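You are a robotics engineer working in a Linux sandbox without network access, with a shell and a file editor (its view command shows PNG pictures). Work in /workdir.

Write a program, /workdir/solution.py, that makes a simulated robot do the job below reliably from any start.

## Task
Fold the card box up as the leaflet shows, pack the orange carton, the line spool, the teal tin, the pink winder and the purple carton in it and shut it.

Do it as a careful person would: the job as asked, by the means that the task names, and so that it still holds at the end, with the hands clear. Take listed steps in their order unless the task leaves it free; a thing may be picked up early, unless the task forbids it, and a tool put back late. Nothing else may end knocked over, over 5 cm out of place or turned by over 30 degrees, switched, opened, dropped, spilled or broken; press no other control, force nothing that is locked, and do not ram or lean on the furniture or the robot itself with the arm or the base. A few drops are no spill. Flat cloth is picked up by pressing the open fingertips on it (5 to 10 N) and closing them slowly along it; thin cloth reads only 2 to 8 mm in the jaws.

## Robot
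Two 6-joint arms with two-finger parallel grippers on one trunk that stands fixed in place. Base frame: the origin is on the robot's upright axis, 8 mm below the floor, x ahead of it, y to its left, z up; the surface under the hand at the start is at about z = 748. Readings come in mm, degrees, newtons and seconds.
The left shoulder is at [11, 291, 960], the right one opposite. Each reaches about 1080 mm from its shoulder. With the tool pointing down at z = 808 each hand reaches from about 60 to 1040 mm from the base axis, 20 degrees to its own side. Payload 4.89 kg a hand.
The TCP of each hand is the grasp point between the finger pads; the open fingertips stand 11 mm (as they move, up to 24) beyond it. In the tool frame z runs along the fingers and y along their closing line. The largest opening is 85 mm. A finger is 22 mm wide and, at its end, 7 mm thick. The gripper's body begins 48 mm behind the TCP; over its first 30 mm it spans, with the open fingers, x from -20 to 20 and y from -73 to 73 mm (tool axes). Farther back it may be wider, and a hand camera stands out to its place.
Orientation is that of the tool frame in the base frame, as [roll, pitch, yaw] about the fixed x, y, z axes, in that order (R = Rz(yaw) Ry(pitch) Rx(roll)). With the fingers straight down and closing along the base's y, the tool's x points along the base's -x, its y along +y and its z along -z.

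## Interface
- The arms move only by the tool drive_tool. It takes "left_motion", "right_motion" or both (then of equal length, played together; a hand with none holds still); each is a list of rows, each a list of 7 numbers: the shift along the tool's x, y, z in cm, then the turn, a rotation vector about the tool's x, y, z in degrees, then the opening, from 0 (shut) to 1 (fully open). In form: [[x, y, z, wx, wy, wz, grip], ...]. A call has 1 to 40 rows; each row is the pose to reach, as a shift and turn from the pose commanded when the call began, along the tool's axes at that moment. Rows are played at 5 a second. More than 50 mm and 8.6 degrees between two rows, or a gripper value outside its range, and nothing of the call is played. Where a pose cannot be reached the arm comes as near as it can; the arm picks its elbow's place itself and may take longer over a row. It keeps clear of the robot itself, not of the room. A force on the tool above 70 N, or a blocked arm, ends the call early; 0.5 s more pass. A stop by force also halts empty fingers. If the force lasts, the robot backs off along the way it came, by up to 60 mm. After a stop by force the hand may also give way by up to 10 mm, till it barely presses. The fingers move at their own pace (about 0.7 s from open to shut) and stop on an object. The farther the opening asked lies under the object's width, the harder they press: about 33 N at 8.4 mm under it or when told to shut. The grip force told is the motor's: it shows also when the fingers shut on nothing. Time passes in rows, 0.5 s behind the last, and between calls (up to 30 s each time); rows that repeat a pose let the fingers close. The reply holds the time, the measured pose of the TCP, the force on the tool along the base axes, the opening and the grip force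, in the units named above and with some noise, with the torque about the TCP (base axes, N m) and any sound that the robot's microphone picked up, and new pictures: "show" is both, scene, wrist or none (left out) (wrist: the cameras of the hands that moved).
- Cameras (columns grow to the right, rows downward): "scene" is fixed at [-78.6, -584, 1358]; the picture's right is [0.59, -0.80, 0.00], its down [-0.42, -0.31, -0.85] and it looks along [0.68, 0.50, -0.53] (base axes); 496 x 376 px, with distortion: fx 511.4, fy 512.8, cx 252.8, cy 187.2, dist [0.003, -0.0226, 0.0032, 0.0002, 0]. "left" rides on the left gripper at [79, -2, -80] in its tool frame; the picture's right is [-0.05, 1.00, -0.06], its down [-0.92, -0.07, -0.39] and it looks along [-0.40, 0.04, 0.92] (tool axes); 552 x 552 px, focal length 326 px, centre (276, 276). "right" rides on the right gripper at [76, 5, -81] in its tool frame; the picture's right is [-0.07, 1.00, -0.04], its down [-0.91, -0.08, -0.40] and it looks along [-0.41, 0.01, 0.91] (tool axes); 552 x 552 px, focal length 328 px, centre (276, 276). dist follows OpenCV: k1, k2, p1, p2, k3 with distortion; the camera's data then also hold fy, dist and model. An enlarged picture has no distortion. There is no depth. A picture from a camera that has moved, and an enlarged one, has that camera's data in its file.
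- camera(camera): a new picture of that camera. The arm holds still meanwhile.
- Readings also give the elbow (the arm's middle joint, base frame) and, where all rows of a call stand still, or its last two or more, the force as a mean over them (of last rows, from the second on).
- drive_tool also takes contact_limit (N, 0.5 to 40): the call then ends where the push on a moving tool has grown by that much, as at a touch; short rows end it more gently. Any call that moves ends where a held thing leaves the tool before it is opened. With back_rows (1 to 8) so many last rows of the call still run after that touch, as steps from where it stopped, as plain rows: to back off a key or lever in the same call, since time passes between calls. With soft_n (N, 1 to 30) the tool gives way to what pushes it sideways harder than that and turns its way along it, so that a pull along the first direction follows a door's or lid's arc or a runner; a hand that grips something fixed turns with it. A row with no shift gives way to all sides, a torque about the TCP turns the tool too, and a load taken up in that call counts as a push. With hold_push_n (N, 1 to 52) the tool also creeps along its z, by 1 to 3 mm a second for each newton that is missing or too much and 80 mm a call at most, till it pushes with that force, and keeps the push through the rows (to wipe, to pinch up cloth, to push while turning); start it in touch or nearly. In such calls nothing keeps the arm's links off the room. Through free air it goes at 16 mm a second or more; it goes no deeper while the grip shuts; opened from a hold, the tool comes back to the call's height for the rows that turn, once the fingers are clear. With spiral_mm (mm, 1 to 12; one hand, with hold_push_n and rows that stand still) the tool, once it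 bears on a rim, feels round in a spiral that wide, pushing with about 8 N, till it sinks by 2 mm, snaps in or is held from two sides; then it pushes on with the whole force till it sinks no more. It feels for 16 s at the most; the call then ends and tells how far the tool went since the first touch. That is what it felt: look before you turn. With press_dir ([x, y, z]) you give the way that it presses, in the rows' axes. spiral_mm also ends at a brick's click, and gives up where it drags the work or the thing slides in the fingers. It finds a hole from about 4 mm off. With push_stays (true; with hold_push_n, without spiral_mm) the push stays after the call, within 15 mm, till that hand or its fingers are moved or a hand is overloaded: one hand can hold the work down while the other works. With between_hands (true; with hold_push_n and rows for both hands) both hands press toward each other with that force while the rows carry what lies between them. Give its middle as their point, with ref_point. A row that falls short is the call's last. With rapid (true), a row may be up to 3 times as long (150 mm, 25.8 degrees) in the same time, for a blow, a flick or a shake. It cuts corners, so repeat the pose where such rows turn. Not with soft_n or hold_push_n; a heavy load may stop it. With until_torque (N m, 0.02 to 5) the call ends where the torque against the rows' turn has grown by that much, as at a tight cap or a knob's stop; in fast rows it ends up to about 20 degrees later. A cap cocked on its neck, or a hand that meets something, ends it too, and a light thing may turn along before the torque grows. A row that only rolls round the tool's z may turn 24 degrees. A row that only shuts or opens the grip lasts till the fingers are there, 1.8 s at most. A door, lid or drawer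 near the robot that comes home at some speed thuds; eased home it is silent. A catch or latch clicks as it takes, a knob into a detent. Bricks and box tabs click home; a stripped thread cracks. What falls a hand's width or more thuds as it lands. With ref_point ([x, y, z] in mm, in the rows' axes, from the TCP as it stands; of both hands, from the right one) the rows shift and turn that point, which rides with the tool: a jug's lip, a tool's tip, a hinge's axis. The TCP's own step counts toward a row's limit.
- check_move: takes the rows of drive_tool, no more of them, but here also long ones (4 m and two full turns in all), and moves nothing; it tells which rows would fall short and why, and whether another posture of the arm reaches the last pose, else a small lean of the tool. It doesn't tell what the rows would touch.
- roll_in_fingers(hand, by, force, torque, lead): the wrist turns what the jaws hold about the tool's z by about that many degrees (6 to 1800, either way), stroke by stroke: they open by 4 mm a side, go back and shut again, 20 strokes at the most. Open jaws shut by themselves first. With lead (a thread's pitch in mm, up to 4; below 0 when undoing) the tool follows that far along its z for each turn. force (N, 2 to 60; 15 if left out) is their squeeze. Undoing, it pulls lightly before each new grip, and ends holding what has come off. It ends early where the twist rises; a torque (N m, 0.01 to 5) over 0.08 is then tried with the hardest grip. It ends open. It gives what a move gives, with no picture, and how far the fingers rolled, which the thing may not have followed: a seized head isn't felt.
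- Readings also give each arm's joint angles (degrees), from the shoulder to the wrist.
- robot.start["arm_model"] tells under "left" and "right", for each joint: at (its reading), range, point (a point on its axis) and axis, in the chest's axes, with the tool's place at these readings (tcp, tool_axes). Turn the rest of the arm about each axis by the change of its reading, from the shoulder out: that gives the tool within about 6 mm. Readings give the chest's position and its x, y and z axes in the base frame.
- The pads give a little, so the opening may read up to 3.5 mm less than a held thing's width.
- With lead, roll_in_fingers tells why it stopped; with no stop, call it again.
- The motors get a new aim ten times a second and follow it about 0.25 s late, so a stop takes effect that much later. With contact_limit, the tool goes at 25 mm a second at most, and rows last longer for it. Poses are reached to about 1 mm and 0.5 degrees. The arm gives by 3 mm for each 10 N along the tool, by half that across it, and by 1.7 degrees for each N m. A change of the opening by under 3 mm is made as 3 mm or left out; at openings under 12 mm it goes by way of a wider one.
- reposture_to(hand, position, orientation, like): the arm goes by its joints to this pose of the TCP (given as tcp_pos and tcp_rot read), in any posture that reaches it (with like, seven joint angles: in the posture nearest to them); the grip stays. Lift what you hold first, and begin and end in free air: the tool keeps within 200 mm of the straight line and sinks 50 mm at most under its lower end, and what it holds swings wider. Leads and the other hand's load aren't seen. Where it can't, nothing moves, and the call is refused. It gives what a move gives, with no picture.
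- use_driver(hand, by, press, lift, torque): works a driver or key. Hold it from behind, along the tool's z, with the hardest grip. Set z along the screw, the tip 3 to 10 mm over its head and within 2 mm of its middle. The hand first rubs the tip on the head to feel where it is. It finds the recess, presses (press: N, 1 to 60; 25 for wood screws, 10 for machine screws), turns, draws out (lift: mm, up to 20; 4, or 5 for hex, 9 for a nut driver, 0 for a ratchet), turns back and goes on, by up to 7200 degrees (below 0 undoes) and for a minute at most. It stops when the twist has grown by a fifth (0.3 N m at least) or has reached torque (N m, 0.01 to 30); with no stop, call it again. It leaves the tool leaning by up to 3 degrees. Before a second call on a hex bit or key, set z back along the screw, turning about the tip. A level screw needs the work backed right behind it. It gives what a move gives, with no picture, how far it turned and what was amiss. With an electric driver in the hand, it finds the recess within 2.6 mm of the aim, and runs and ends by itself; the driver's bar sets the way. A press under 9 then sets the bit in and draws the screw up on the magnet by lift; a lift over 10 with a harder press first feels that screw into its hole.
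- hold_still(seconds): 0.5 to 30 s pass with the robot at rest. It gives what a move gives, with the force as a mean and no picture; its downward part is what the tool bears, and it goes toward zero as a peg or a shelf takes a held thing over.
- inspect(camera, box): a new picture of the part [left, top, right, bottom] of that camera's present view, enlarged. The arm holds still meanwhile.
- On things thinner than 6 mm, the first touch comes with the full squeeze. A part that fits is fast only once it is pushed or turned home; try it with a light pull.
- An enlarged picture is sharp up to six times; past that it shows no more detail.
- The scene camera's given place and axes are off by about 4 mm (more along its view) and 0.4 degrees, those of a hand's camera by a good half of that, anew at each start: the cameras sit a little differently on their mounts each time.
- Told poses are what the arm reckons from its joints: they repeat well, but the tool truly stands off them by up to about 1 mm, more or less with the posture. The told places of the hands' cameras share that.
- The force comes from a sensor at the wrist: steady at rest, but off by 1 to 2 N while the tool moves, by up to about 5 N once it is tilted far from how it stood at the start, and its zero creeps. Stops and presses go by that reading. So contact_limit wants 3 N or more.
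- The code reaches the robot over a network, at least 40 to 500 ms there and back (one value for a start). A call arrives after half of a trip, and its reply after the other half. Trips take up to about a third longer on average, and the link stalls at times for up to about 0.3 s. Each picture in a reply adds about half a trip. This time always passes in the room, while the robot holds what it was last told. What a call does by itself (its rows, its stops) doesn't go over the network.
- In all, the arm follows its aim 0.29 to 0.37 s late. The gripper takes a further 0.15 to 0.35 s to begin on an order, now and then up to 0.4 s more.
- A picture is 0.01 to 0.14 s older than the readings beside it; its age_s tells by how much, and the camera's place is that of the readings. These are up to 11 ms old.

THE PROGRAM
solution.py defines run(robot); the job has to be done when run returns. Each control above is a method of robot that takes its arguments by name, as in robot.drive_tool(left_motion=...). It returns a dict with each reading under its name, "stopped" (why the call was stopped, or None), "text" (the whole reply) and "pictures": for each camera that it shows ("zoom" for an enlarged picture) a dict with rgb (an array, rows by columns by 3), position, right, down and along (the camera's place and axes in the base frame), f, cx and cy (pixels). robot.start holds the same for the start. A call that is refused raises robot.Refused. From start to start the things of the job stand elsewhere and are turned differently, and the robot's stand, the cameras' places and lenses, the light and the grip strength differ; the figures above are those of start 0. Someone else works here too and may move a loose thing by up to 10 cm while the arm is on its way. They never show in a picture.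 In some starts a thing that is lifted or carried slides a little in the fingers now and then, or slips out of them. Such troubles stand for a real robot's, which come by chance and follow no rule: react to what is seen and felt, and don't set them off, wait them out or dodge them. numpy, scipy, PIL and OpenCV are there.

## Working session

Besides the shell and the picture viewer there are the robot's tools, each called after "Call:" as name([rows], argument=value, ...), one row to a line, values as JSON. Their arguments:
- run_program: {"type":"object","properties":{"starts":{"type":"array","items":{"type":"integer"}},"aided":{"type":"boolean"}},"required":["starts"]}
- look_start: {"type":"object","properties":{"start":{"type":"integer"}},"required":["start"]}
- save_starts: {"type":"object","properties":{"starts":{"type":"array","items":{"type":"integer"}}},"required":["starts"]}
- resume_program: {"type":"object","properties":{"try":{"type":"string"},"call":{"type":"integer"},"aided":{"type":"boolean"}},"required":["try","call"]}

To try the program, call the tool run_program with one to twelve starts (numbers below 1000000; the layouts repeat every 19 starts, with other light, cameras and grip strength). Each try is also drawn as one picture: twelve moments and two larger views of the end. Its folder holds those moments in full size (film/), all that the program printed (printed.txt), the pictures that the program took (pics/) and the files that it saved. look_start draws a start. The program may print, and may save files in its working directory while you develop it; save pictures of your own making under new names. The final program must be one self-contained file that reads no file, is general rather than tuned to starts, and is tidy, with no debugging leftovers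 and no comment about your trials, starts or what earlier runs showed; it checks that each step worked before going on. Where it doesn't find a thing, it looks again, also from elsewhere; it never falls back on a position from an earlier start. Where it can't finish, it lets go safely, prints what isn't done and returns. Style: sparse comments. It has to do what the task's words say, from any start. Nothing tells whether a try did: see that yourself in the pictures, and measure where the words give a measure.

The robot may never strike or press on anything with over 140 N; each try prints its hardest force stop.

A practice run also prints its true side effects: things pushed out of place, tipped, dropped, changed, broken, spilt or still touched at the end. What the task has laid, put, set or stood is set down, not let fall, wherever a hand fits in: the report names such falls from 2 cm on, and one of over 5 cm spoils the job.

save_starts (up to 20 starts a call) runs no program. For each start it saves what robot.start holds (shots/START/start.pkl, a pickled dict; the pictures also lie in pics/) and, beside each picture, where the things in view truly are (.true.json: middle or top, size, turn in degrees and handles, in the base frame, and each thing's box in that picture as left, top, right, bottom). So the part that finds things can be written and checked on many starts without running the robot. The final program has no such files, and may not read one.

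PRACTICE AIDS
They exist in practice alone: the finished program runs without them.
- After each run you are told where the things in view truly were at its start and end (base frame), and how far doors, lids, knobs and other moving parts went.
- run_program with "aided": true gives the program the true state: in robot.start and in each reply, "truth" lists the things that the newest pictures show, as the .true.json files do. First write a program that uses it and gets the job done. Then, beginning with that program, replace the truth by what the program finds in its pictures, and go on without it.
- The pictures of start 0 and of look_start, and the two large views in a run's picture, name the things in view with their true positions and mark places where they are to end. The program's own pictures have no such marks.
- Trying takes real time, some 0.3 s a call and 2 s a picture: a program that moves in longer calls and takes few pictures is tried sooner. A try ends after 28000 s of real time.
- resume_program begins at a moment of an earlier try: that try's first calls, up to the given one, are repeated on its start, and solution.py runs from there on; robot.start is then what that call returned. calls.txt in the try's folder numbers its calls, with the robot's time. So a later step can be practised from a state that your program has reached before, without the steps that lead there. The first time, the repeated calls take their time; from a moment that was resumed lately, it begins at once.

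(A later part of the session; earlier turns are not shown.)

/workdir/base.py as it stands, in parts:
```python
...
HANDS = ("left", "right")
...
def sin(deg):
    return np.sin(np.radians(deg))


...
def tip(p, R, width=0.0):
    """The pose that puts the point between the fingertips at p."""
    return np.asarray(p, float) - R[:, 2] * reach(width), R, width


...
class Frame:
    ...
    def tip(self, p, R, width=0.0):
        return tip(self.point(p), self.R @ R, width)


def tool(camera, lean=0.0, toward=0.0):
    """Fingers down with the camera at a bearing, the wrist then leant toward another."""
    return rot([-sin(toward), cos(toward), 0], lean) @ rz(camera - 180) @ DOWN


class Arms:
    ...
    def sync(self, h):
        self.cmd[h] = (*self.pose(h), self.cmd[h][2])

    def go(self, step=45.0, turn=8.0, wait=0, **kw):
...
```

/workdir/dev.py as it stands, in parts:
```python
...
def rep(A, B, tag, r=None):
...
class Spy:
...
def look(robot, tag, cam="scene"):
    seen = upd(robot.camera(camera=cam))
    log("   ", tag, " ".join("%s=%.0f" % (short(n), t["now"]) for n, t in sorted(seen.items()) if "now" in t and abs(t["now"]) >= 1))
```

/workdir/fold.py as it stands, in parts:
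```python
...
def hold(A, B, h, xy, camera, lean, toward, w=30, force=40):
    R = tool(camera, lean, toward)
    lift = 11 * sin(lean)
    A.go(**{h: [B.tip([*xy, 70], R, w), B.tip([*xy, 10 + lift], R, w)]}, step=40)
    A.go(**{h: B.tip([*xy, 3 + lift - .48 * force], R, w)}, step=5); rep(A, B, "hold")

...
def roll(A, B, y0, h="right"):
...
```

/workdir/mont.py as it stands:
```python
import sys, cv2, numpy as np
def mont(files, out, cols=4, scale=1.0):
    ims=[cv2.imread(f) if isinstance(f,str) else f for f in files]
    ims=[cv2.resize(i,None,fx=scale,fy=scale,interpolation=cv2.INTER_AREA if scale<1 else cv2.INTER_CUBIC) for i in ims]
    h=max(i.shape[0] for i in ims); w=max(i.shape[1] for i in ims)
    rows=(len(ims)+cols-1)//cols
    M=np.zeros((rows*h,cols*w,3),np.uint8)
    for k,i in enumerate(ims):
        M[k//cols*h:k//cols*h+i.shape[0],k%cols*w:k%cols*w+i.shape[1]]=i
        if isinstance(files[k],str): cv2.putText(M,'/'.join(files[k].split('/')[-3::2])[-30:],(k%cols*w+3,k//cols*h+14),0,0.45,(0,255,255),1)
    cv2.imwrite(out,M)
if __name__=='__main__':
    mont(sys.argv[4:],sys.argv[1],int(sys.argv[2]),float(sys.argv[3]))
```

```bash
cd /workdir; ./lg | sed 's/L tip.*R tip/R tip/; s/.BE=[0-9]* //g'; ./zm right 12 4 0.6
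```

```text
/workdir/runs/018_start5
4 hold R tip[100.4,-140.8,79.3] F[0.2,0.1,0.5] w0
6 push R tip[0.3,-149.5,-0.2] F[0.7,-13.2,4.5] w0
7 lifted R tip[0.1,-134.0,30.4] F[1.3,-14.7,7.3] w0
    cracked IW=5 LFE=85 LS=89 RS=92 WT=10
[  0.         -56.75797242   0.        ]
11 up R tip[0.4,-56.0,64.6] F[1.9,-1.5,-0.2] w0 box[-1,4,2] -75 tilt0 FW=82 IW=11 LFE=88 LS=88 RFE=88 RS=86 WT=22
12 over R tip[0.3,-33.2,49.7] F[1.6,-1.0,8.7] w0 box[-1,4,2] -75 tilt0 FW=90 IW=15 LFE=90 LS=88 RFE=90 RS=86 WT=54
13 free R tip[-0.2,-122.5,75.0] F[1.2,0.4,-0.7] w0 box[-1,4,2] -75 tilt0 FW=47 IW=6 LFE=85 LS=88 RFE=83 RS=86 WT=25
   !14 stopped in row 1 (left hand): the held thing left the tool; the commanded pose is now the measured one
   !15 left hand out of reach, approached as far as the arm can: row 2 (row 2: joint 3 at its end (1 is at the shoulder); short by 21.0 mm and 0.0 degrees)
16 hold R tip[0.0,-121.7,74.0] F[0.8,-0.3,-0.6] w0
18 r0 R tip[-0.7,-54.3,54.8] F[1.2,-0.1,-0.2] w34 box[1,58,2] -75 tilt0 FW=49 IW=6 LFE=85 LS=88 RFE=83 RS=86 WT=26
19 r52 R tip[-0.1,-47.1,48.1] F[0.4,-1.6,2.0] w34 box[0,83,2] -75 tilt0 FW=35 IW=5 LFE=85 LS=88 RFE=80 RS=86 WT=26
20 r42 R tip[-0.2,-44.3,39.5] F[0.4,-0.1,-0.3] w34 box[-6,103,2] -72 tilt0 FW=35 IW=5 LFE=85 LS=88 RFE=80 RS=86 WT=22
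21 r32 R tip[-0.5,-43.6,32.7] F[0.1,0.1,-0.3] w34 box[-6,103,2] -72 tilt0 FW=35 IW=5 LFE=85 LS=88 RFE=80 RS=86 WT=22
22 r22 R tip[-0.6,-43.1,22.8] F[0.6,-0.2,0.0] w34 box[-6,103,2] -72 tilt0 FW=35 IW=5 LFE=85 LS=88 RFE=80 RS=86 WT=22
23 r12 R tip[-0.6,-43.1,13.1] F[0.6,-1.1,1.6] w34 box[-10,112,2] -70 tilt0 FW=28 IW=5 LFE=85 LS=88 RFE=80 RS=86 WT=23
24 w26 R tip[-0.2,-45.5,12.3] F[0.4,-0.3,0.0] w26 box[-10,112,2] -70 tilt0 FW=35 IW=5 LFE=85 LS=88 RFE=80 RS=86 WT=22
25 w18 R tip[-0.3,-50.1,12.9] F[0.4,-0.0,0.0] w18 box[-10,112,2] -70 tilt0 FW=35 IW=5 LFE=85 LS=88 RFE=80 RS=86 WT=22
26 w12 R tip[-0.9,-53.1,12.6] F[0.3,-0.1,0.2] w12 box[-10,112,2] -70 tilt0 FW=35 IW=5 LFE=85 LS=88 RFE=80 RS=86 WT=22
27 w6 R tip[-0.9,-53.1,12.7] F[0.4,0.6,0.3] w6 box[-10,112,2] -70 tilt0 FW=35 IW=5 LFE=85 LS=88 RFE=80 RS=86 WT=22
28 open R tip[0.1,-53.4,13.0] F[0.3,0.6,0.0] w24 box[-10,112,2] -70 tilt0 FW=35 IW=5 LFE=85 LS=88 RFE=80 RS=86 WT=22
29 out R tip[0.0,-53.6,71.2] F[0.4,-0.0,-0.3] w24 box[-10,112,2] -70 tilt0 FW=35 IW=5 LFE=85 LS=88 RFE=80 RS=86 WT=22
79 216.8 s drive_tool
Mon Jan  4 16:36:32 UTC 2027
```

View /workdir/v/a.png

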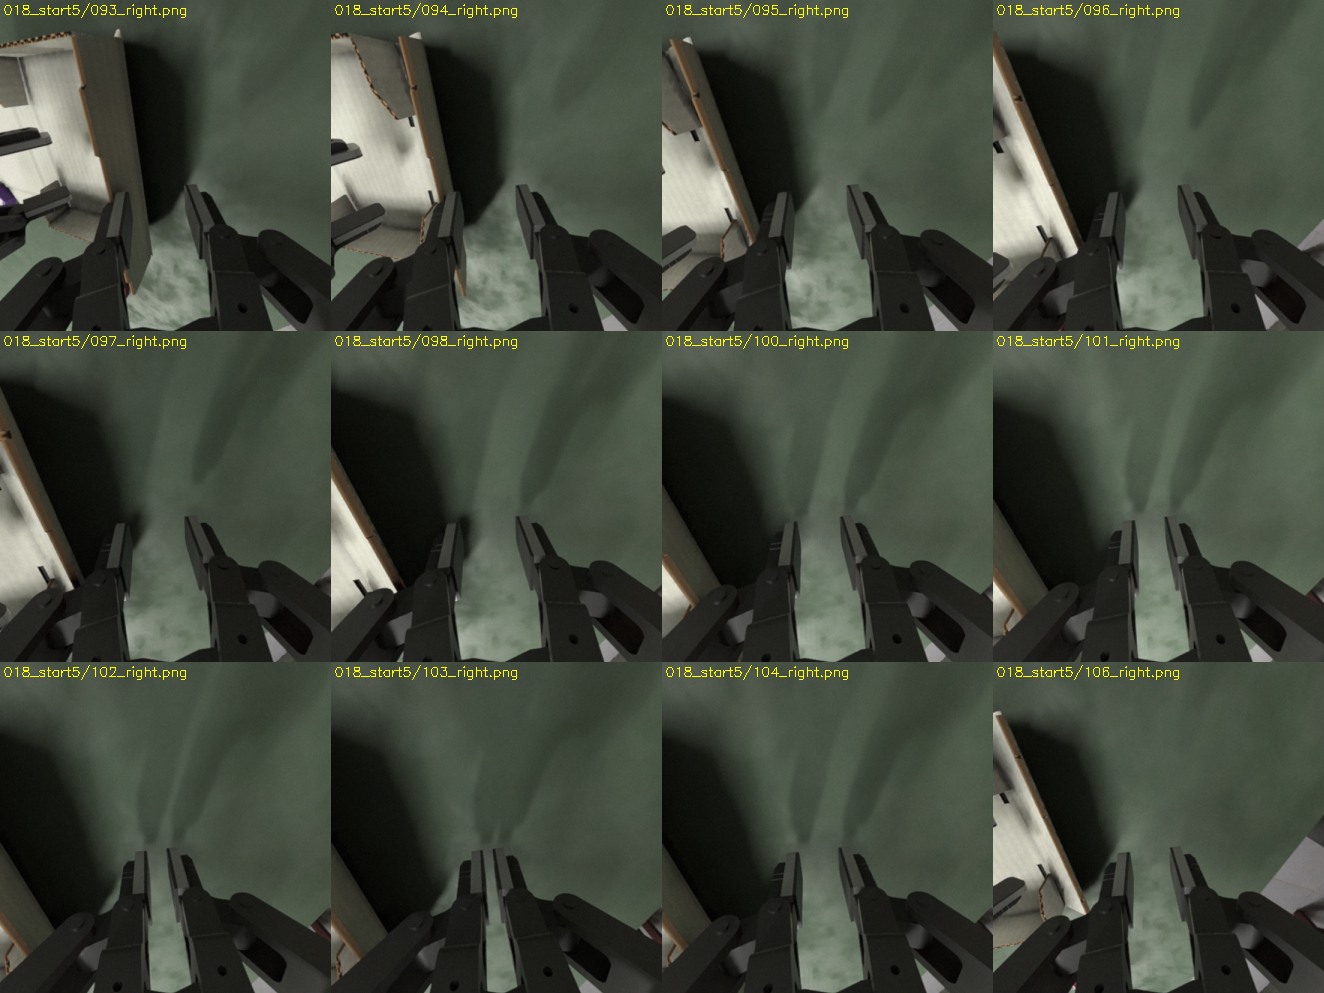

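```bash
cd /workdir && ls && cat base.py && cat dev.py && cat fold.py && cat main.py && cat mk lg zm
```

```text
__pycache__
base.py
dev.py
fold.py
lg
main.py
mk
mont.py
pics
runs
shots
solution.py
start0
v
zm
import numpy as np
import cv2
from scipy.spatial.transform import Rotation as Rot

HANDS = ("left", "right")
DOWN = np.diag([-1.0, 1.0, -1.0])
X, Y, Z = np.eye(3)


def vec(*a):
    return np.array(a, float)


def rot(axis, deg):
    axis = np.asarray(axis, float)
    return Rot.from_rotvec(axis / np.linalg.norm(axis) * np.radians(deg)).as_matrix()


def rz(deg):
    return rot(Z, deg)


def sin(deg):
    return np.sin(np.radians(deg))


def cos(deg):
    return np.cos(np.radians(deg))


def angle(R0, R1):
    return np.degrees(Rot.from_matrix(R0.T @ R1).magnitude())


def reach(width):
    """How far the fingertips stand beyond the TCP at this opening."""
    return np.sqrt(57.2 ** 2 - (max(width, 0.0) / 2 - 5.2) ** 2) - 33.0


def tip(p, R, width=0.0):
    """The pose that puts the point between the fingertips at p."""
    return np.asarray(p, float) - R[:, 2] * reach(width), R, width


def blend(a, b, t):
    w = Rot.from_matrix(a[1].T @ b[1]).as_rotvec()
    return a[0] + (b[0] - a[0]) * t, a[1] @ Rot.from_rotvec(w * t).as_matrix(), b[2]


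class Frame:
    def __init__(self, origin, yaw):
        self.o, self.yaw, self.R = np.array(origin, float), yaw, rz(yaw)

    def point(self, p):
        return self.o + np.asarray(p, float) @ self.R.T

    def local(self, p):
        return (np.asarray(p, float) - self.o) @ self.R

    def tip(self, p, R, width=0.0):
        return tip(self.point(p), self.R @ R, width)


def tool(camera, lean=0.0, toward=0.0):
    """Fingers down with the camera at a bearing, the wrist then leant toward another."""
    return rot([-sin(toward), cos(toward), 0], lean) @ rz(camera - 180) @ DOWN


class Arms:
    def __init__(self, robot):
        self.robot = robot
        self.last = robot.start
        self.cmd = {h: (*self.pose(h), self.width(h)) for h in HANDS}

    def pose(self, h):
        r = self.last
        return (np.array(r[h + "_tcp_pos"], float),
                Rot.from_euler("xyz", r[h + "_tcp_rot"], degrees=True).as_matrix())

    def width(self, h):
        return self.last[h + "_gripper_width"]

    def force(self, h):
        return np.array(self.last[h + "_contact_force"], float)

    def sync(self, h):
        self.cmd[h] = (*self.pose(h), self.cmd[h][2])

    def go(self, step=45.0, turn=8.0, wait=0, **kw):
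        paths = {h: kw.pop(h) for h in HANDS if h in kw}
        paths = {h: p if isinstance(p, list) else [p] for h, p in paths.items()}
        count = max(map(len, paths.values()))
        paths = {h: [self.cmd[h]] + p + p[-1:] * (count - len(p)) for h, p in paths.items()}
        rows = {h: [] for h in paths}
        for k in range(count):
            n = max(max(np.linalg.norm(p[k + 1][0] - p[k][0]) / step, angle(p[k][1], p[k + 1][1]) / turn)
                    for p in paths.values())
            n = max(1, int(np.ceil(n)))
            for h, p in paths.items():
                rows[h] += [blend(p[k], p[k + 1], (i + 1) / n) for i in range(n)]
        rows = {h: r + r[-1:] * wait for h, r in rows.items()}
        for first in range(0, len(next(iter(rows.values()))), 40):
            args = {}
            for h, r in rows.items():
                p0, R0, _ = self.cmd[h]
                args[h + "_motion"] = [[*map(float, R0.T @ (p - p0) / 10),
                                        *map(float, Rot.from_matrix(R0.T @ R).as_rotvec(degrees=True)),
                                        float(np.clip(w / 85.0, 0, 1))] for p, R, w in r[first:first + 40]]
            self.last = self.robot.drive_tool(**args, **kw)
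            for h, r in rows.items():
                self.cmd[h] = r[first:first + 40][-1]
            if self.last["stopped"]:
                for h in HANDS:
                    self.sync(h)
                break
        return self.last

import pickle
TR = {}
NC = [0]
def upd(r):
    seen = {}
    for t in r.get("truth", []):
        TR[t["name"]] = t; seen[t["name"]] = t
    return seen
def short(n):
    return "".join(w[0] for w in n.split()[2:]).upper() if n != "card box lid" else "LID"
def rep(A, B, tag, r=None):
    r = r or A.last
    s = "%d %s" % (NC[0], tag)
    for h in HANDS:
        p, R = A.pose(h)
        s += " %s tip%s F%s w%.0f" % (h[0].upper(), np.round(B.local(p + R[:, 2] * reach(A.width(h))), 1).tolist(), np.round(A.force(h) @ B.R, 1).tolist(), A.width(h))
    seen = upd(r)
    if seen and r.get('pictures'):
        b = TR["card box"]
        s += " box%s %d tilt%d " % (np.round(B.local(b["centre"])).astype(int).tolist(), b["yaw"], b["tilt"])
        s += " ".join("%s=%d" % (short(n), t["now"]) for n, t in sorted(seen.items()) if "now" in t and abs(t["now"])>=1)
    log(s.replace(", ", ","))
def true_frame(r):
    upd(r)
    b = TR["card box"]
    return Frame([b["centre"][0], b["centre"][1], b["foot_top_z"][0]], b["yaw"])

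def log(*a):
    with open("log.txt", "a") as f: print(*a, file=f)

class Spy:
    def __init__(self, robot):
        self.r = robot; self.start = robot.start; self.Refused = robot.Refused; self.n = 0
    def __getattr__(self, name):
        f = getattr(self.r, name)
        def call(**kw):
            r = f(**kw); self.n += 1; NC[0] = self.n
            ex = [l for l in r["text"].split("\n") if not l.startswith(("time", "left_", "right_", "chest", "left joints", "right joints", "taken")) and "of its own" not in l]
            if ex: log("   !%d" % self.n, " / ".join(ex).replace("; the commanded pose now lies on the row's line, as far along as the tool got", "").replace("the force on the tool changed by as much as was asked", "touch"))
            upd(r)
            return r
        return call
def look(robot, tag, cam="scene"):
    seen = upd(robot.camera(camera=cam))
    log("   ", tag, " ".join("%s=%.0f" % (short(n), t["now"]) for n, t in sorted(seen.items()) if "now" in t and abs(t["now"]) >= 1))

def hand_of(s):
    return "right" if s > 0 else "left"

def out(s):
    return 0 if s > 0 else 180

def hold(A, B, h, xy, camera, lean, toward, w=30, force=40):
    R = tool(camera, lean, toward)
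    lift = 11 * sin(lean)
    A.go(**{h: [B.tip([*xy, 70], R, w), B.tip([*xy, 10 + lift], R, w)]}, step=40)
    A.go(**{h: B.tip([*xy, 3 + lift - .48 * force], R, w)}, step=5); rep(A, B, "hold")

def unhold(A, B, s):
    h = hand_of(s)
    p, R, w = A.cmd[h]
    A.go(**{h: [(p + 18 * Z, R, w), (p + 85 * Z, R, w), B.tip([s * 150, 0, 80], tool(out(s)), 0)]}, step=40); rep(A,B,"unhold")

class Crease:
    """A panel lying on the table: hinge point, outward bearing and depth, in the box frame."""
    def __init__(self, B, point, bearing, depth):
        self.B, self.p, self.b, self.depth = B, vec(*point, 0), bearing, depth
        self.u = vec(cos(bearing), sin(bearing), 0)
    def at(self, r, z, lean=0):
        """Pose with the fingertip's leading edge r outside the hinge and z over the table."""
        R = tool(self.b, lean, self.b)
        return self.B.tip(self.p + r * self.u + z * Z + 11 * R[:, 0], R)
    def rub(self, a, N=17, T=4):
        T *= min(1, a / 15)
        return self.at(self.depth * cos(a) - .4 * (N * cos(a) + T * sin(a)), self.depth * sin(a) + .33 * (T * cos(a) - N * sin(a)))
    def face(self, a, r, lean):
        return self.at(r * cos(a) + 1.5 * sin(a), 1.5 + r * sin(a) - 1.5 * cos(a), lean)
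    def scoop(self, a, r, lean, s):
        return self.at(r * cos(a) - s * sin(lean), max(r * sin(a) - s * cos(lean), 22 * sin(lean)), lean)

def crack(A, B, h, C, amax=60, N=17, T=4):
    d = C.depth
    A.go(**{h: [C.at(d + 8, 60), C.at(d + 8, 6)]}, step=40)
    A.go(**{h: [C.at(d + 7, 0), C.at(d + 3, 0), C.rub(0, N, T)]}, step=3); rep(A, B, "push")
    p, R = A.pose(h)
    C.p = C.p + C.u * ((B.local(p) - C.p) @ C.u - 11 - d)
    A.go(**{h: [C.rub(a, N, T) for a in range(0, amax + 1, 5)]}, step=4); rep(A, B, "lifted")
    A.go(**{h: [C.at(d + 8, d * sin(amax) + 4)]}, step=12)

def side(A, B, s, dwell=10):
    h = hand_of(s)
    C = Crease(B, (91.5 * s, 0), out(s), 38)
    crack(A, B, h, C)
    A.go(**{h: [C.at(46, 20, 15), C.at(42, 7, 15)] + [C.face(a, 28, 15) for a in range(15, 168, 8)]}, step=8, show="scene"); rep(A, B, "over")
    A.last=A.robot.hold_still(seconds=dwell); rep(A,B,"dwelt",A.robot.camera(camera="scene"))
    A.go(**{h: [C.face(a, 28, 15) for a in range(150, 60, -15)] + [C.at(25, 55)]}, step=15); look(A.robot,'side')

def ear(A, B, s, t, emax=155):
    h = hand_of(s); M = vec(s, t, 1)
    R = tool(out(s))
    def at(e, z=6, r=31):
        d, n = vec(-sin(e), cos(e), 0), vec(cos(e), sin(e), 0)
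        half = max(11 * abs(n[0]) + 6.5 * abs(n[1]), 7 * abs(n[0]) + 12.5 * abs(n[1]))
        return B.tip(M * (vec(92.5, 56, z) + r * d + (half + 1.5) * n), R)
    A.go(**{h: [B.tip(M * [132, 85, 55], R), B.tip(M * [132, 85, 9], R)]}, step=40)
    A.go(**{h: [at(e) for e in np.linspace(0, emax, 12)]}, step=12, wait=4)
    A.go(**{h: [at(e) for e in np.linspace(emax, 70, 7)[1:]] + [at(70, 55)]}, step=25)

def upright(A, B, s):
    C = Crease(B, (91.5 * s, 0), out(s), 38)
    A.go(**{hand_of(s): [C.at(25, 55), C.at(22, 26)]}, step=40)
    A.go(**{hand_of(s): [C.at(0, 26)]}, step=5, show="scene"); rep(A, B, "upright")
    A.go(**{hand_of(s): [C.at(8, 26), C.at(16, 26), C.at(25, 60)]}, step=20); look(A.robot, "free")

def front(A, B, h="right"):
    C0 = Crease(B, (0, -98), -90, 42.5)
    crack(A, B, h, C0, 50, 16, 5); look(A.robot, "cracked")
    C = Crease(B, (0, C0.p[1] + 39), -90, 81.5); log(C.p)
    A.go(**{h: [C.at(90, 20, 10), C.at(86, 4.5, 10)]}, step=12)
    A.go(**{h: [C.scoop(7 + 28 * t, 78 - 3 * t, 10 + 25 * t, 6 + 6 * t) for t in np.linspace(0, 1, 8)] +
            [C.face(a, 70, 35) for a in range(40, 101, 10)]}, step=7, show="wrist"); rep(A, B, "up")
    A.go(**{h: [C.at(-35 * sin(b) + 1.5 * cos(b), 40.5 + 35 * cos(b) + 1.5 * sin(b), 35 - b * .2) for b in range(30, 81, 10)]}, step=7, show="wrist"); rep(A, B, "over")
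    A.go(**{h: [C.at(-10, 75, 25), C.at(55, 80, 25)]}, step=20, show="wrist"); rep(A, B, "free")
    return C.p[1]

def roll(A, B, y0, h="right"):
    def inner(y, z, lean, w=34):
        R = tool(0, lean, -90)
        return B.tip(vec(0, y0 + y, z) - w / 2 * vec(0, cos(lean), sin(lean)), R, w)
    A.go(**{h: [inner(-60, 85, 35), inner(-50, 58, 35)]}, step=30)
    A.go(**{h: [inner(-25, 63, 35), inner(0, 66, 35), inner(18, 62, 30)]}, step=7, show="wrist"); rep(A, B, "r0")
    for y, z, lean in ((26, 52, 20), (30, 42, 10), (31, 32, 0), (31, 22, 0), (31, 12, 0)):
        A.go(**{h: inner(y, z, lean)}, step=5, show="wrist"); rep(A, B, "r%d" % z)
    for w in (26, 18, 12, 6):
        A.go(**{h: inner(w / 2 + max(w / 2 - 2, 3.5), 12, 0, w)}, step=2, wait=3, show="wrist"); rep(A, B, "w%d" % w)
    A.go(**{h: inner(12 + 3.5, 12, 0, 24)}, wait=3, show="wrist"); rep(A, B, "open")
    A.go(**{h: inner(12 + 3.5, 70, 0, 24)}, show="wrist"); rep(A, B, "out")
def run(robot):
    robot=Spy(robot)
    A = Arms(robot)
    B = Frame([691,-50,730.3],-75)
    A.go(right=B.tip([100,-140,80],tool(-45)))
    A.cmd["left"]=Frame([688,-49,730.3],-75).tip([-35,0,3+11*sin(20)-.48*40],tool(180,20,180),0)
    p,R,w=A.cmd["left"]; A.go(left=(p+80*Z,R,w))
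    hold(A,B,"left",(0,20),90,30,90,w=50)
    y0=front(A,B)
    p,R,w=A.cmd["left"]; A.go(left=(p+40*Z,R,w))
    hold(A,B,"left",(0,70),90,30,90,w=50,force=25)
    roll(A,B,y0)
#!/bin/bash
cd /workdir; cat base.py dev.py ${@:-main.py} > solution.py; python3 -m py_compile solution.py
#!/bin/bash
d=$(ls -d /workdir/runs/* | tail -${1:-1} | head -1); echo $d; cat $d/log.txt; tail -15 $d/printed.txt; tail -1 $d/calls.txt; date
#!/bin/bash
# zm pattern count cols scale
d=$(ls -d /workdir/runs/* | tail -${5:-1} | head -1)
python3 /workdir/mont.py /workdir/v/a.png ${3:-3} ${4:-1} $(ls $d/pics/*$1*.png | tail -${2:-1})
```

View /workdir/start0/pics/000_scene.png

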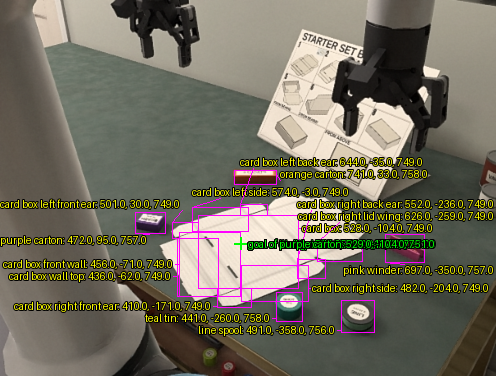

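```bash
cd /workdir && ls v runs && ls runs/001*/ runs/001*/pics | head -40
```

```text
runs:
002_start0
003_start0
004_start0
005_start5
006_start5
007_start5
008_start5
009_start5
010_start5
011_start5
012_start5
013_start5
014_start5
015_start5
016_start5
017_start5
018_start5

v:
a.png
b.pngls: cannot access 'runs/001*/': No such file or directory
ls: cannot access 'runs/001*/pics': No such file or directory
```

```bash
cd /workdir && ls runs/002*/ runs/002*/pics runs/003*/pics runs/004*/pics pics | head -100
```

```text
pics:

runs/002_start0/:
calls.txt
film
film.png
out.pkl
pics
printed.txt
solution.py

runs/002_start0/pics:
000_left.json
000_left.png
000_right.json
000_right.png
000_scene.json
000_scene.png
001_left.json
001_left.png
001_right.json
001_right.png
001_scene.json
001_scene.png
002_zoom.json
002_zoom.png
003_zoom.json
003_zoom.png
004_zoom.json
004_zoom.png
005_zoom.json
005_zoom.png
006_right.json
006_right.png
006_scene.json
006_scene.png
007_zoom.json
007_zoom.png
008_zoom.json
008_zoom.png
009_zoom.json
009_zoom.png
010_zoom.json
010_zoom.png

runs/003_start0/pics:
000_left.json
000_left.png
000_right.json
000_right.png
000_scene.json
000_scene.png
001_left.json
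001_left.png
001_right.json
001_right.png
002_zoom.json
002_zoom.png
003_zoom.json
003_zoom.png
004_zoom.json
004_zoom.png
005_zoom.json
005_zoom.png
006_zoom.json
006_zoom.png
007_zoom.json
007_zoom.png
008_zoom.json
008_zoom.png
009_zoom.json
009_zoom.png
010_zoom.json
010_zoom.png
011_zoom.json
011_zoom.png
012_zoom.json
012_zoom.png
013_zoom.json
013_zoom.png
014_right.json
014_right.png
016_zoom.json
016_zoom.png
017_zoom.json
017_zoom.png
018_zoom.json
018_zoom.png
019_zoom.json
019_zoom.png
020_zoom.json
020_zoom.png
021_zoom.json
021_zoom.png

runs/004_start0/pics:
000_left.json
000_left.png
000_right.json
000_right.png
```

```bash
cd /workdir && python3 mont.py v/a.png 4 0.5 runs/002_start0/pics/*zoom.png
```

```text
(no output)
```

View /workdir/v/a.png

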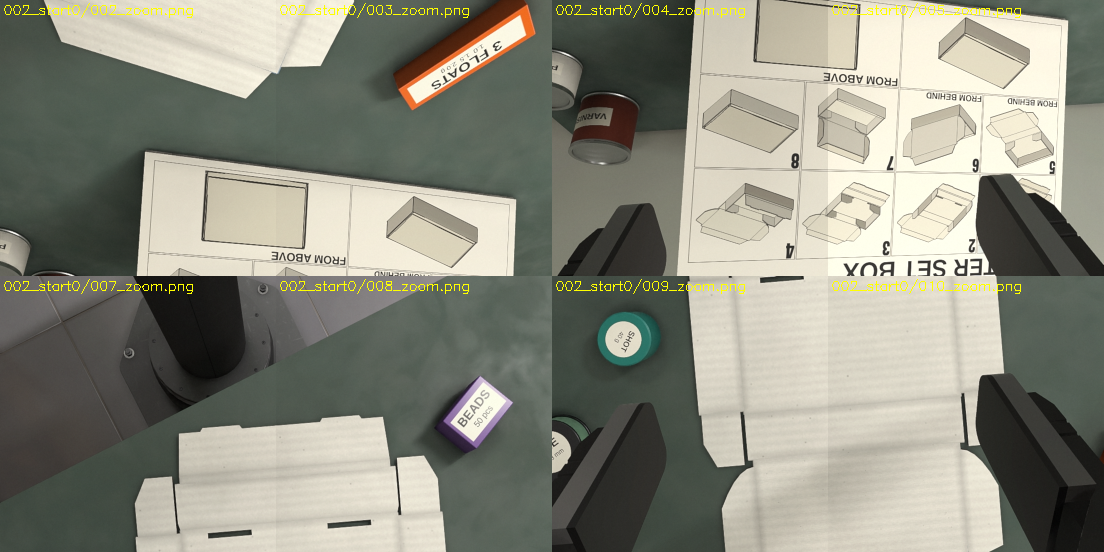

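```bash
cd /workdir && python3 - <<'E'
import json,glob,pickle,numpy as np
for s in range(19):
    T={}
    for f in glob.glob(f'shots/{s}/pics/*.true.json'):
        d=json.load(open(f))
        for t in (d if isinstance(d,list) else d.get('things',d)):
            T[t['name']]=t
    b=T['card box']
    oth=[(n,[int(v) for v in t['centre'][:2]],int(t.get('yaw',0))) for n,t in T.items() if not n.startswith('card box') and n not in('orange carton','line spool','teal tin','pink winder','purple carton') and 'centre' in t]
    c=np.array(b['centre'][:2])
    print(s,c.astype(int),int(b['yaw']),'dL %d dR %d'%(np.linalg.norm(c-[60,420]),np.linalg.norm(c-[60,-420])),oth)
d=pickle.load(open('shots/5/start.pkl','rb'))
print(d['arm_model']['left'])
E
```

```text
0 [ 528 -104] -115 dL 702 dR 564 []
1 [ 563 -187] 33 dL 788 dR 554 []
2 [559  77] -70 dL 605 dR 704 []
3 [ 577 -115] -3 dL 743 dR 600 []
4 [663 -20] -116 dL 746 dR 723 []
5 [687 -49] -75 dL 783 dR 728 []
6 [381   2] -87 dL 527 dR 530 []
7 [790  29] -63 dL 828 dR 857 []
8 [622  53] -74 dL 671 dR 734 []
9 [641 112] -79 dL 657 dR 787 []
10 [675  30] -151 dL 728 dR 762 []
11 [584  -9] 88 dL 677 dR 665 []
12 [646 -14] -104 dL 729 dR 712 []
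13 [ 579 -211] -109 dL 817 dR 559 []
14 [521 -92] -125 dL 688 dR 565 []
15 [ 575 -139] -135 dL 760 dR 586 []
16 [488 165] -65 dL 498 dR 724 []
17 [567 210] -114 dL 548 dR 808 []
18 [464  71] -56 dL 533 dR 635 []
{'at': [18.09, 10.59, 0.0, 94.68, 105.14, 90.05, 17.87], 'range': [[-170.0, 170.0], [-95.0, 112.0], [0.0, 0.0], [2.0, 164.0], [-66.0, 273.0], [-170.0, 170.0], [-175.0, 175.0]], 'point': [[60.0, 420.0, 0.0], [17.2, 288.8, 0.0], [17.2, 288.8, 0.0], [132.1, 389.1, 417.8], [491.6, 271.7, 314.5], [452.1, 151.0, 314.5], [547.0, 120.1, 214.2]], 'axis': [[0.0, 0.0, -1.0], [0.3104, 0.9506, 0.0], [0.0, 0.0, 0.0], [0.3104, 0.9506, 0.0], [-0.3104, -0.9506, 0.0], [0.9506, -0.3104, -0.0024], [0.0021, -0.0015, 1.0]], 'slides': [False, False, False, False, False, False, False], 'tcp': [546.7, 120.3, 72.2], 'tool_axes': [[-1.0, 0.0038, 0.0021], [0.0038, 1.0, 0.0015], [-0.0021, 0.0015, -1.0]]}
```

```bash
cd /workdir && python3 mont.py v/a.png 5 0.75 $(for i in $(seq 0 19); do echo shots/$i/pics/000_scene.png; done)
```

```text
(no output)
```

View /workdir/v/a.png

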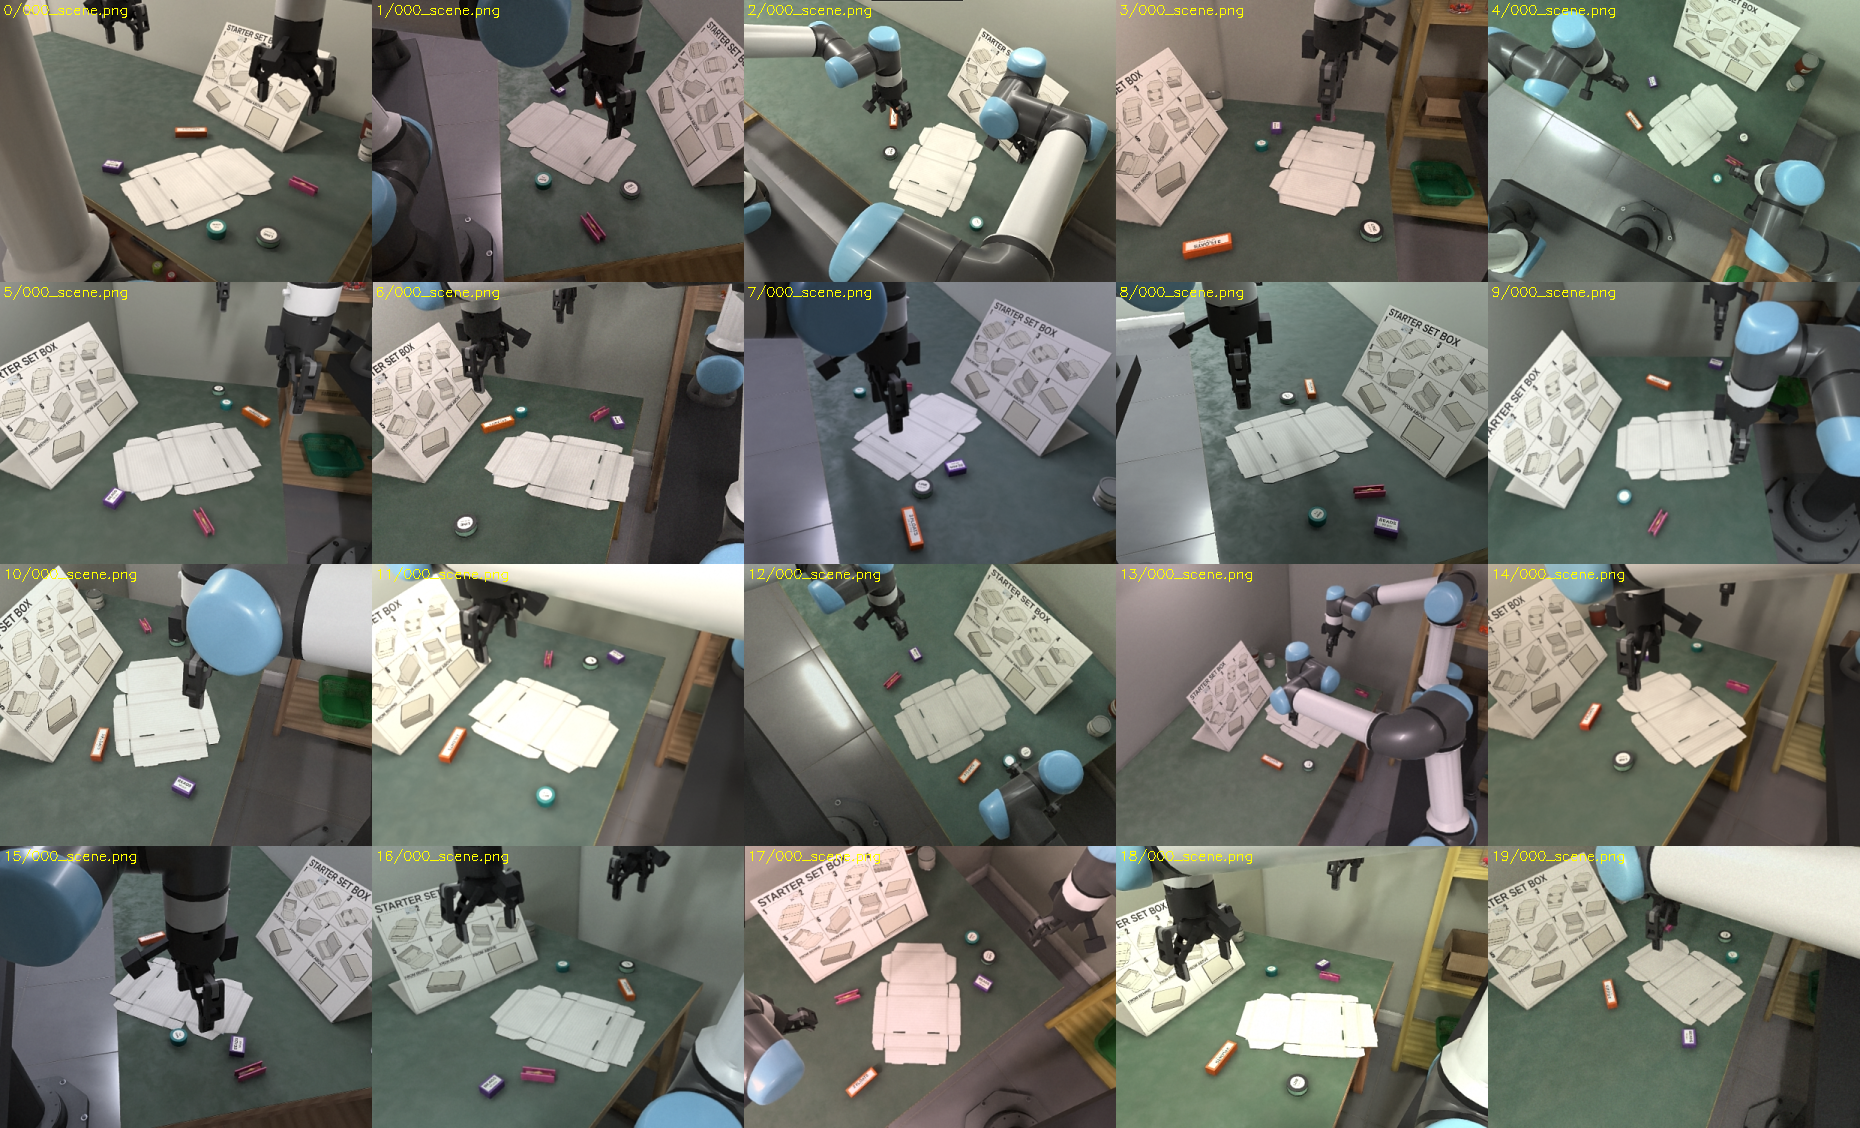

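```bash
cd /workdir && python3 - <<'E'
s=open('base.py').read()
old=s[s.index("        for first in range(0, len(next"):]
new='''        while len(next(iter(rows.values()))):
            args = {}
            for h, r in rows.items():
                p0, R0, _ = self.cmd[h]
                args[h + "_motion"] = [[*map(float, R0.T @ (p - p0) / 10),
                                        *map(float, Rot.from_matrix(R0.T @ R).as_rotvec(degrees=True)),
                                        float(np.clip(w / 85.0, 0, 1))] for p, R, w in r[:40]]
            self.last = self.robot.drive_tool(**args, **kw)
            for h, r in rows.items():
                self.cmd[h] = r[:40][-1]
            if self.last["stopped"]:
                for h in HANDS:
                    self.sync(h)
                break
            rows = {h: r[40:] for h, r in rows.items()}
        return self.last

    def lift(self, h, by):
        p, R, w = self.cmd[h]
        for _ in range(3):
            if not self.go(**{h: (p + by * Z, R, w)})["stopped"]:
                break
        self.sync(h)
'''
s=s.replace(old,new)
open('base.py','w').write(s)
E
cat > main.py <<'E'
def run(robot):
    robot=Spy(robot)
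    A = Arms(robot)
    B = Frame([691,-50,730.3],-75)
    A.cmd["left"]=B.tip([0,20,3+11*sin(30)-.48*40],tool(90,30,90),50)
    rep(A,B,"start")
    A.lift("left",45)
    hold(A,B,"left",(0,42),90,25,90,w=50,force=25)
    roll(A,B,-56.8)
    look(robot,"end")
E
./mk fold.py main.py
```

```text
(no output)
```

Call:
resume_program(try="018_start5", call=63, aided=true)

```text
start 5: the program ran to its end; ended at 220 s after 18 calls; force stops 0; side effects: set box is still touched; picture: runs/019_start5/film.png
truly, at the start (base frame, mm): card box middle [687.0, -49.0, 732.0], turned -75.0 degrees; orange carton middle [507.0, -216.0, 741.0], turned -52.0 degrees; card box inside top [689.0, -49.0, 733.0], turned -75.0 degrees; line spool middle [610.0, -377.0, 740.0], turned 57.0 degrees; teal tin middle [593.0, -284.0, 740.0], turned 132.0 degrees; pink winder middle [693.0, 177.0, 739.0], turned -156.0 degrees; purple carton middle [900.0, 110.0, 740.0], turned -117.0 degrees; card box left front ear middle [582.0, 37.0, 732.0], turned to 0.0 degrees (shut 90.0, open 0.0); card box left side middle [658.0, 58.0, 732.0], turned to 0.0 degrees (shut 90.0, open 0.0); card box left back ear middle [733.0, 78.0, 732.0], turned to 0.0 degrees (shut 90.0, open 0.0); card box wall top middle [590.0, -75.0, 732.0], turned to -0.0 degrees (shut 90.0, open 0.0); card box front wall middle [612.0, -70.0, 732.0], turned to -0.0 degrees (shut 90.0, open 0.0); card box inner wall middle [569.0, -81.0, 732.0], turned to 0.0 degrees (shut 90.0, open 0.0); card box right front ear middle [640.0, -176.0, 732.0], turned to 0.0 degrees (shut 90.0, open 0.0); card box back wall middle [763.0, -28.0, 732.0], turned to -0.0 degrees (shut 90.0, open 0.0); card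 box left lid wing middle [809.0, 89.0, 732.0], turned to 0.0 degrees (shut 90.0, open 0.0)
truly, at the end (base frame, mm): card box middle [694.0, -49.0, 732.0], turned -75.0 degrees; orange carton middle [507.0, -216.0, 741.0], turned -52.0 degrees; card box inside top [696.0, -49.0, 733.0], turned -75.0 degrees; pink winder middle [693.0, 177.0, 739.0], turned -156.0 degrees; purple carton middle [900.0, 110.0, 740.0], turned -117.0 degrees; card box back wall middle [770.0, -29.0, 732.0], turned to 0.2 degrees (shut 90.0, open 0.0); card box inner wall middle [631.0, -66.0, 779.0], turned to 33.8 degrees (shut 90.0, open 0.0); card box wall top middle [616.0, -71.0, 765.0], turned to 56.6 degrees (shut 90.0, open 0.0); card box left back ear middle [732.0, 33.0, 750.0], turned to 85.4 degrees (shut 90.0, open 0.0); card box front wall middle [626.0, -68.0, 747.0], turned to 52.3 degrees (shut 90.0, open 0.0); card box left front ear middle [622.0, 1.0, 750.0], turned to 87.0 degrees (shut 90.0, open 0.0); card box right front ear middle [657.0, -130.0, 750.0], turned to 87.0 degrees (shut 90.0, open 0.0); card box right side middle [718.0, -138.0, 751.0], turned to 90.2 degrees (shut 90.0, open 0.0); card box left side middle [670.0, 39.0, 751.0], turned to 90.2 degrees (shut 90.0, open 0.0); card box lid middle [840.0, -10.0, 732.0], turned to -0.2 degrees (shut 90.0, open 0.0); card box right lid wing middle [869.0, -107.0, 732.0], turned to 0.0 degrees (shut 90.0, open 0.0)
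truly, parts that move: card box left front ear turns from 90 (shut) to 0 (open) degrees: 0 at the start, 0 to 90.1 on the way, 87 at the end; card box left side turns from 90 (shut) to 0 (open) degrees: 0 at the start, 0 to 90.3 on the way, 90.2 at the end; card box left back ear turns from 90 (shut) to 0 (open) degrees: 0 at the start, 0 to 85.4 on the way, 85.4 at the end; card box wall top turns from 90 (shut) to 0 (open) degrees: -0 at the start, -0 to 98.5 on the way, 56.6 at the end; card box front wall turns from 90 (shut) to 0 (open) degrees: -0 at the start, -0 to 90.7 on the way, 52.3 at the end; card box inner wall turns from 90 (shut) to 0 (open) degrees: 0 at the start, 0 to 61.2 on the way, 33.8 at the end; card box right front ear turns from 90 (shut) to 0 (open) degrees: 0 at the start, 0 to 90.3 on the way, 87 at the end; card box back wall turns from 90 (shut) to 0 (open) degrees: -0 at the start, -0 to 0.2 on the way, 0.2 at the end
```

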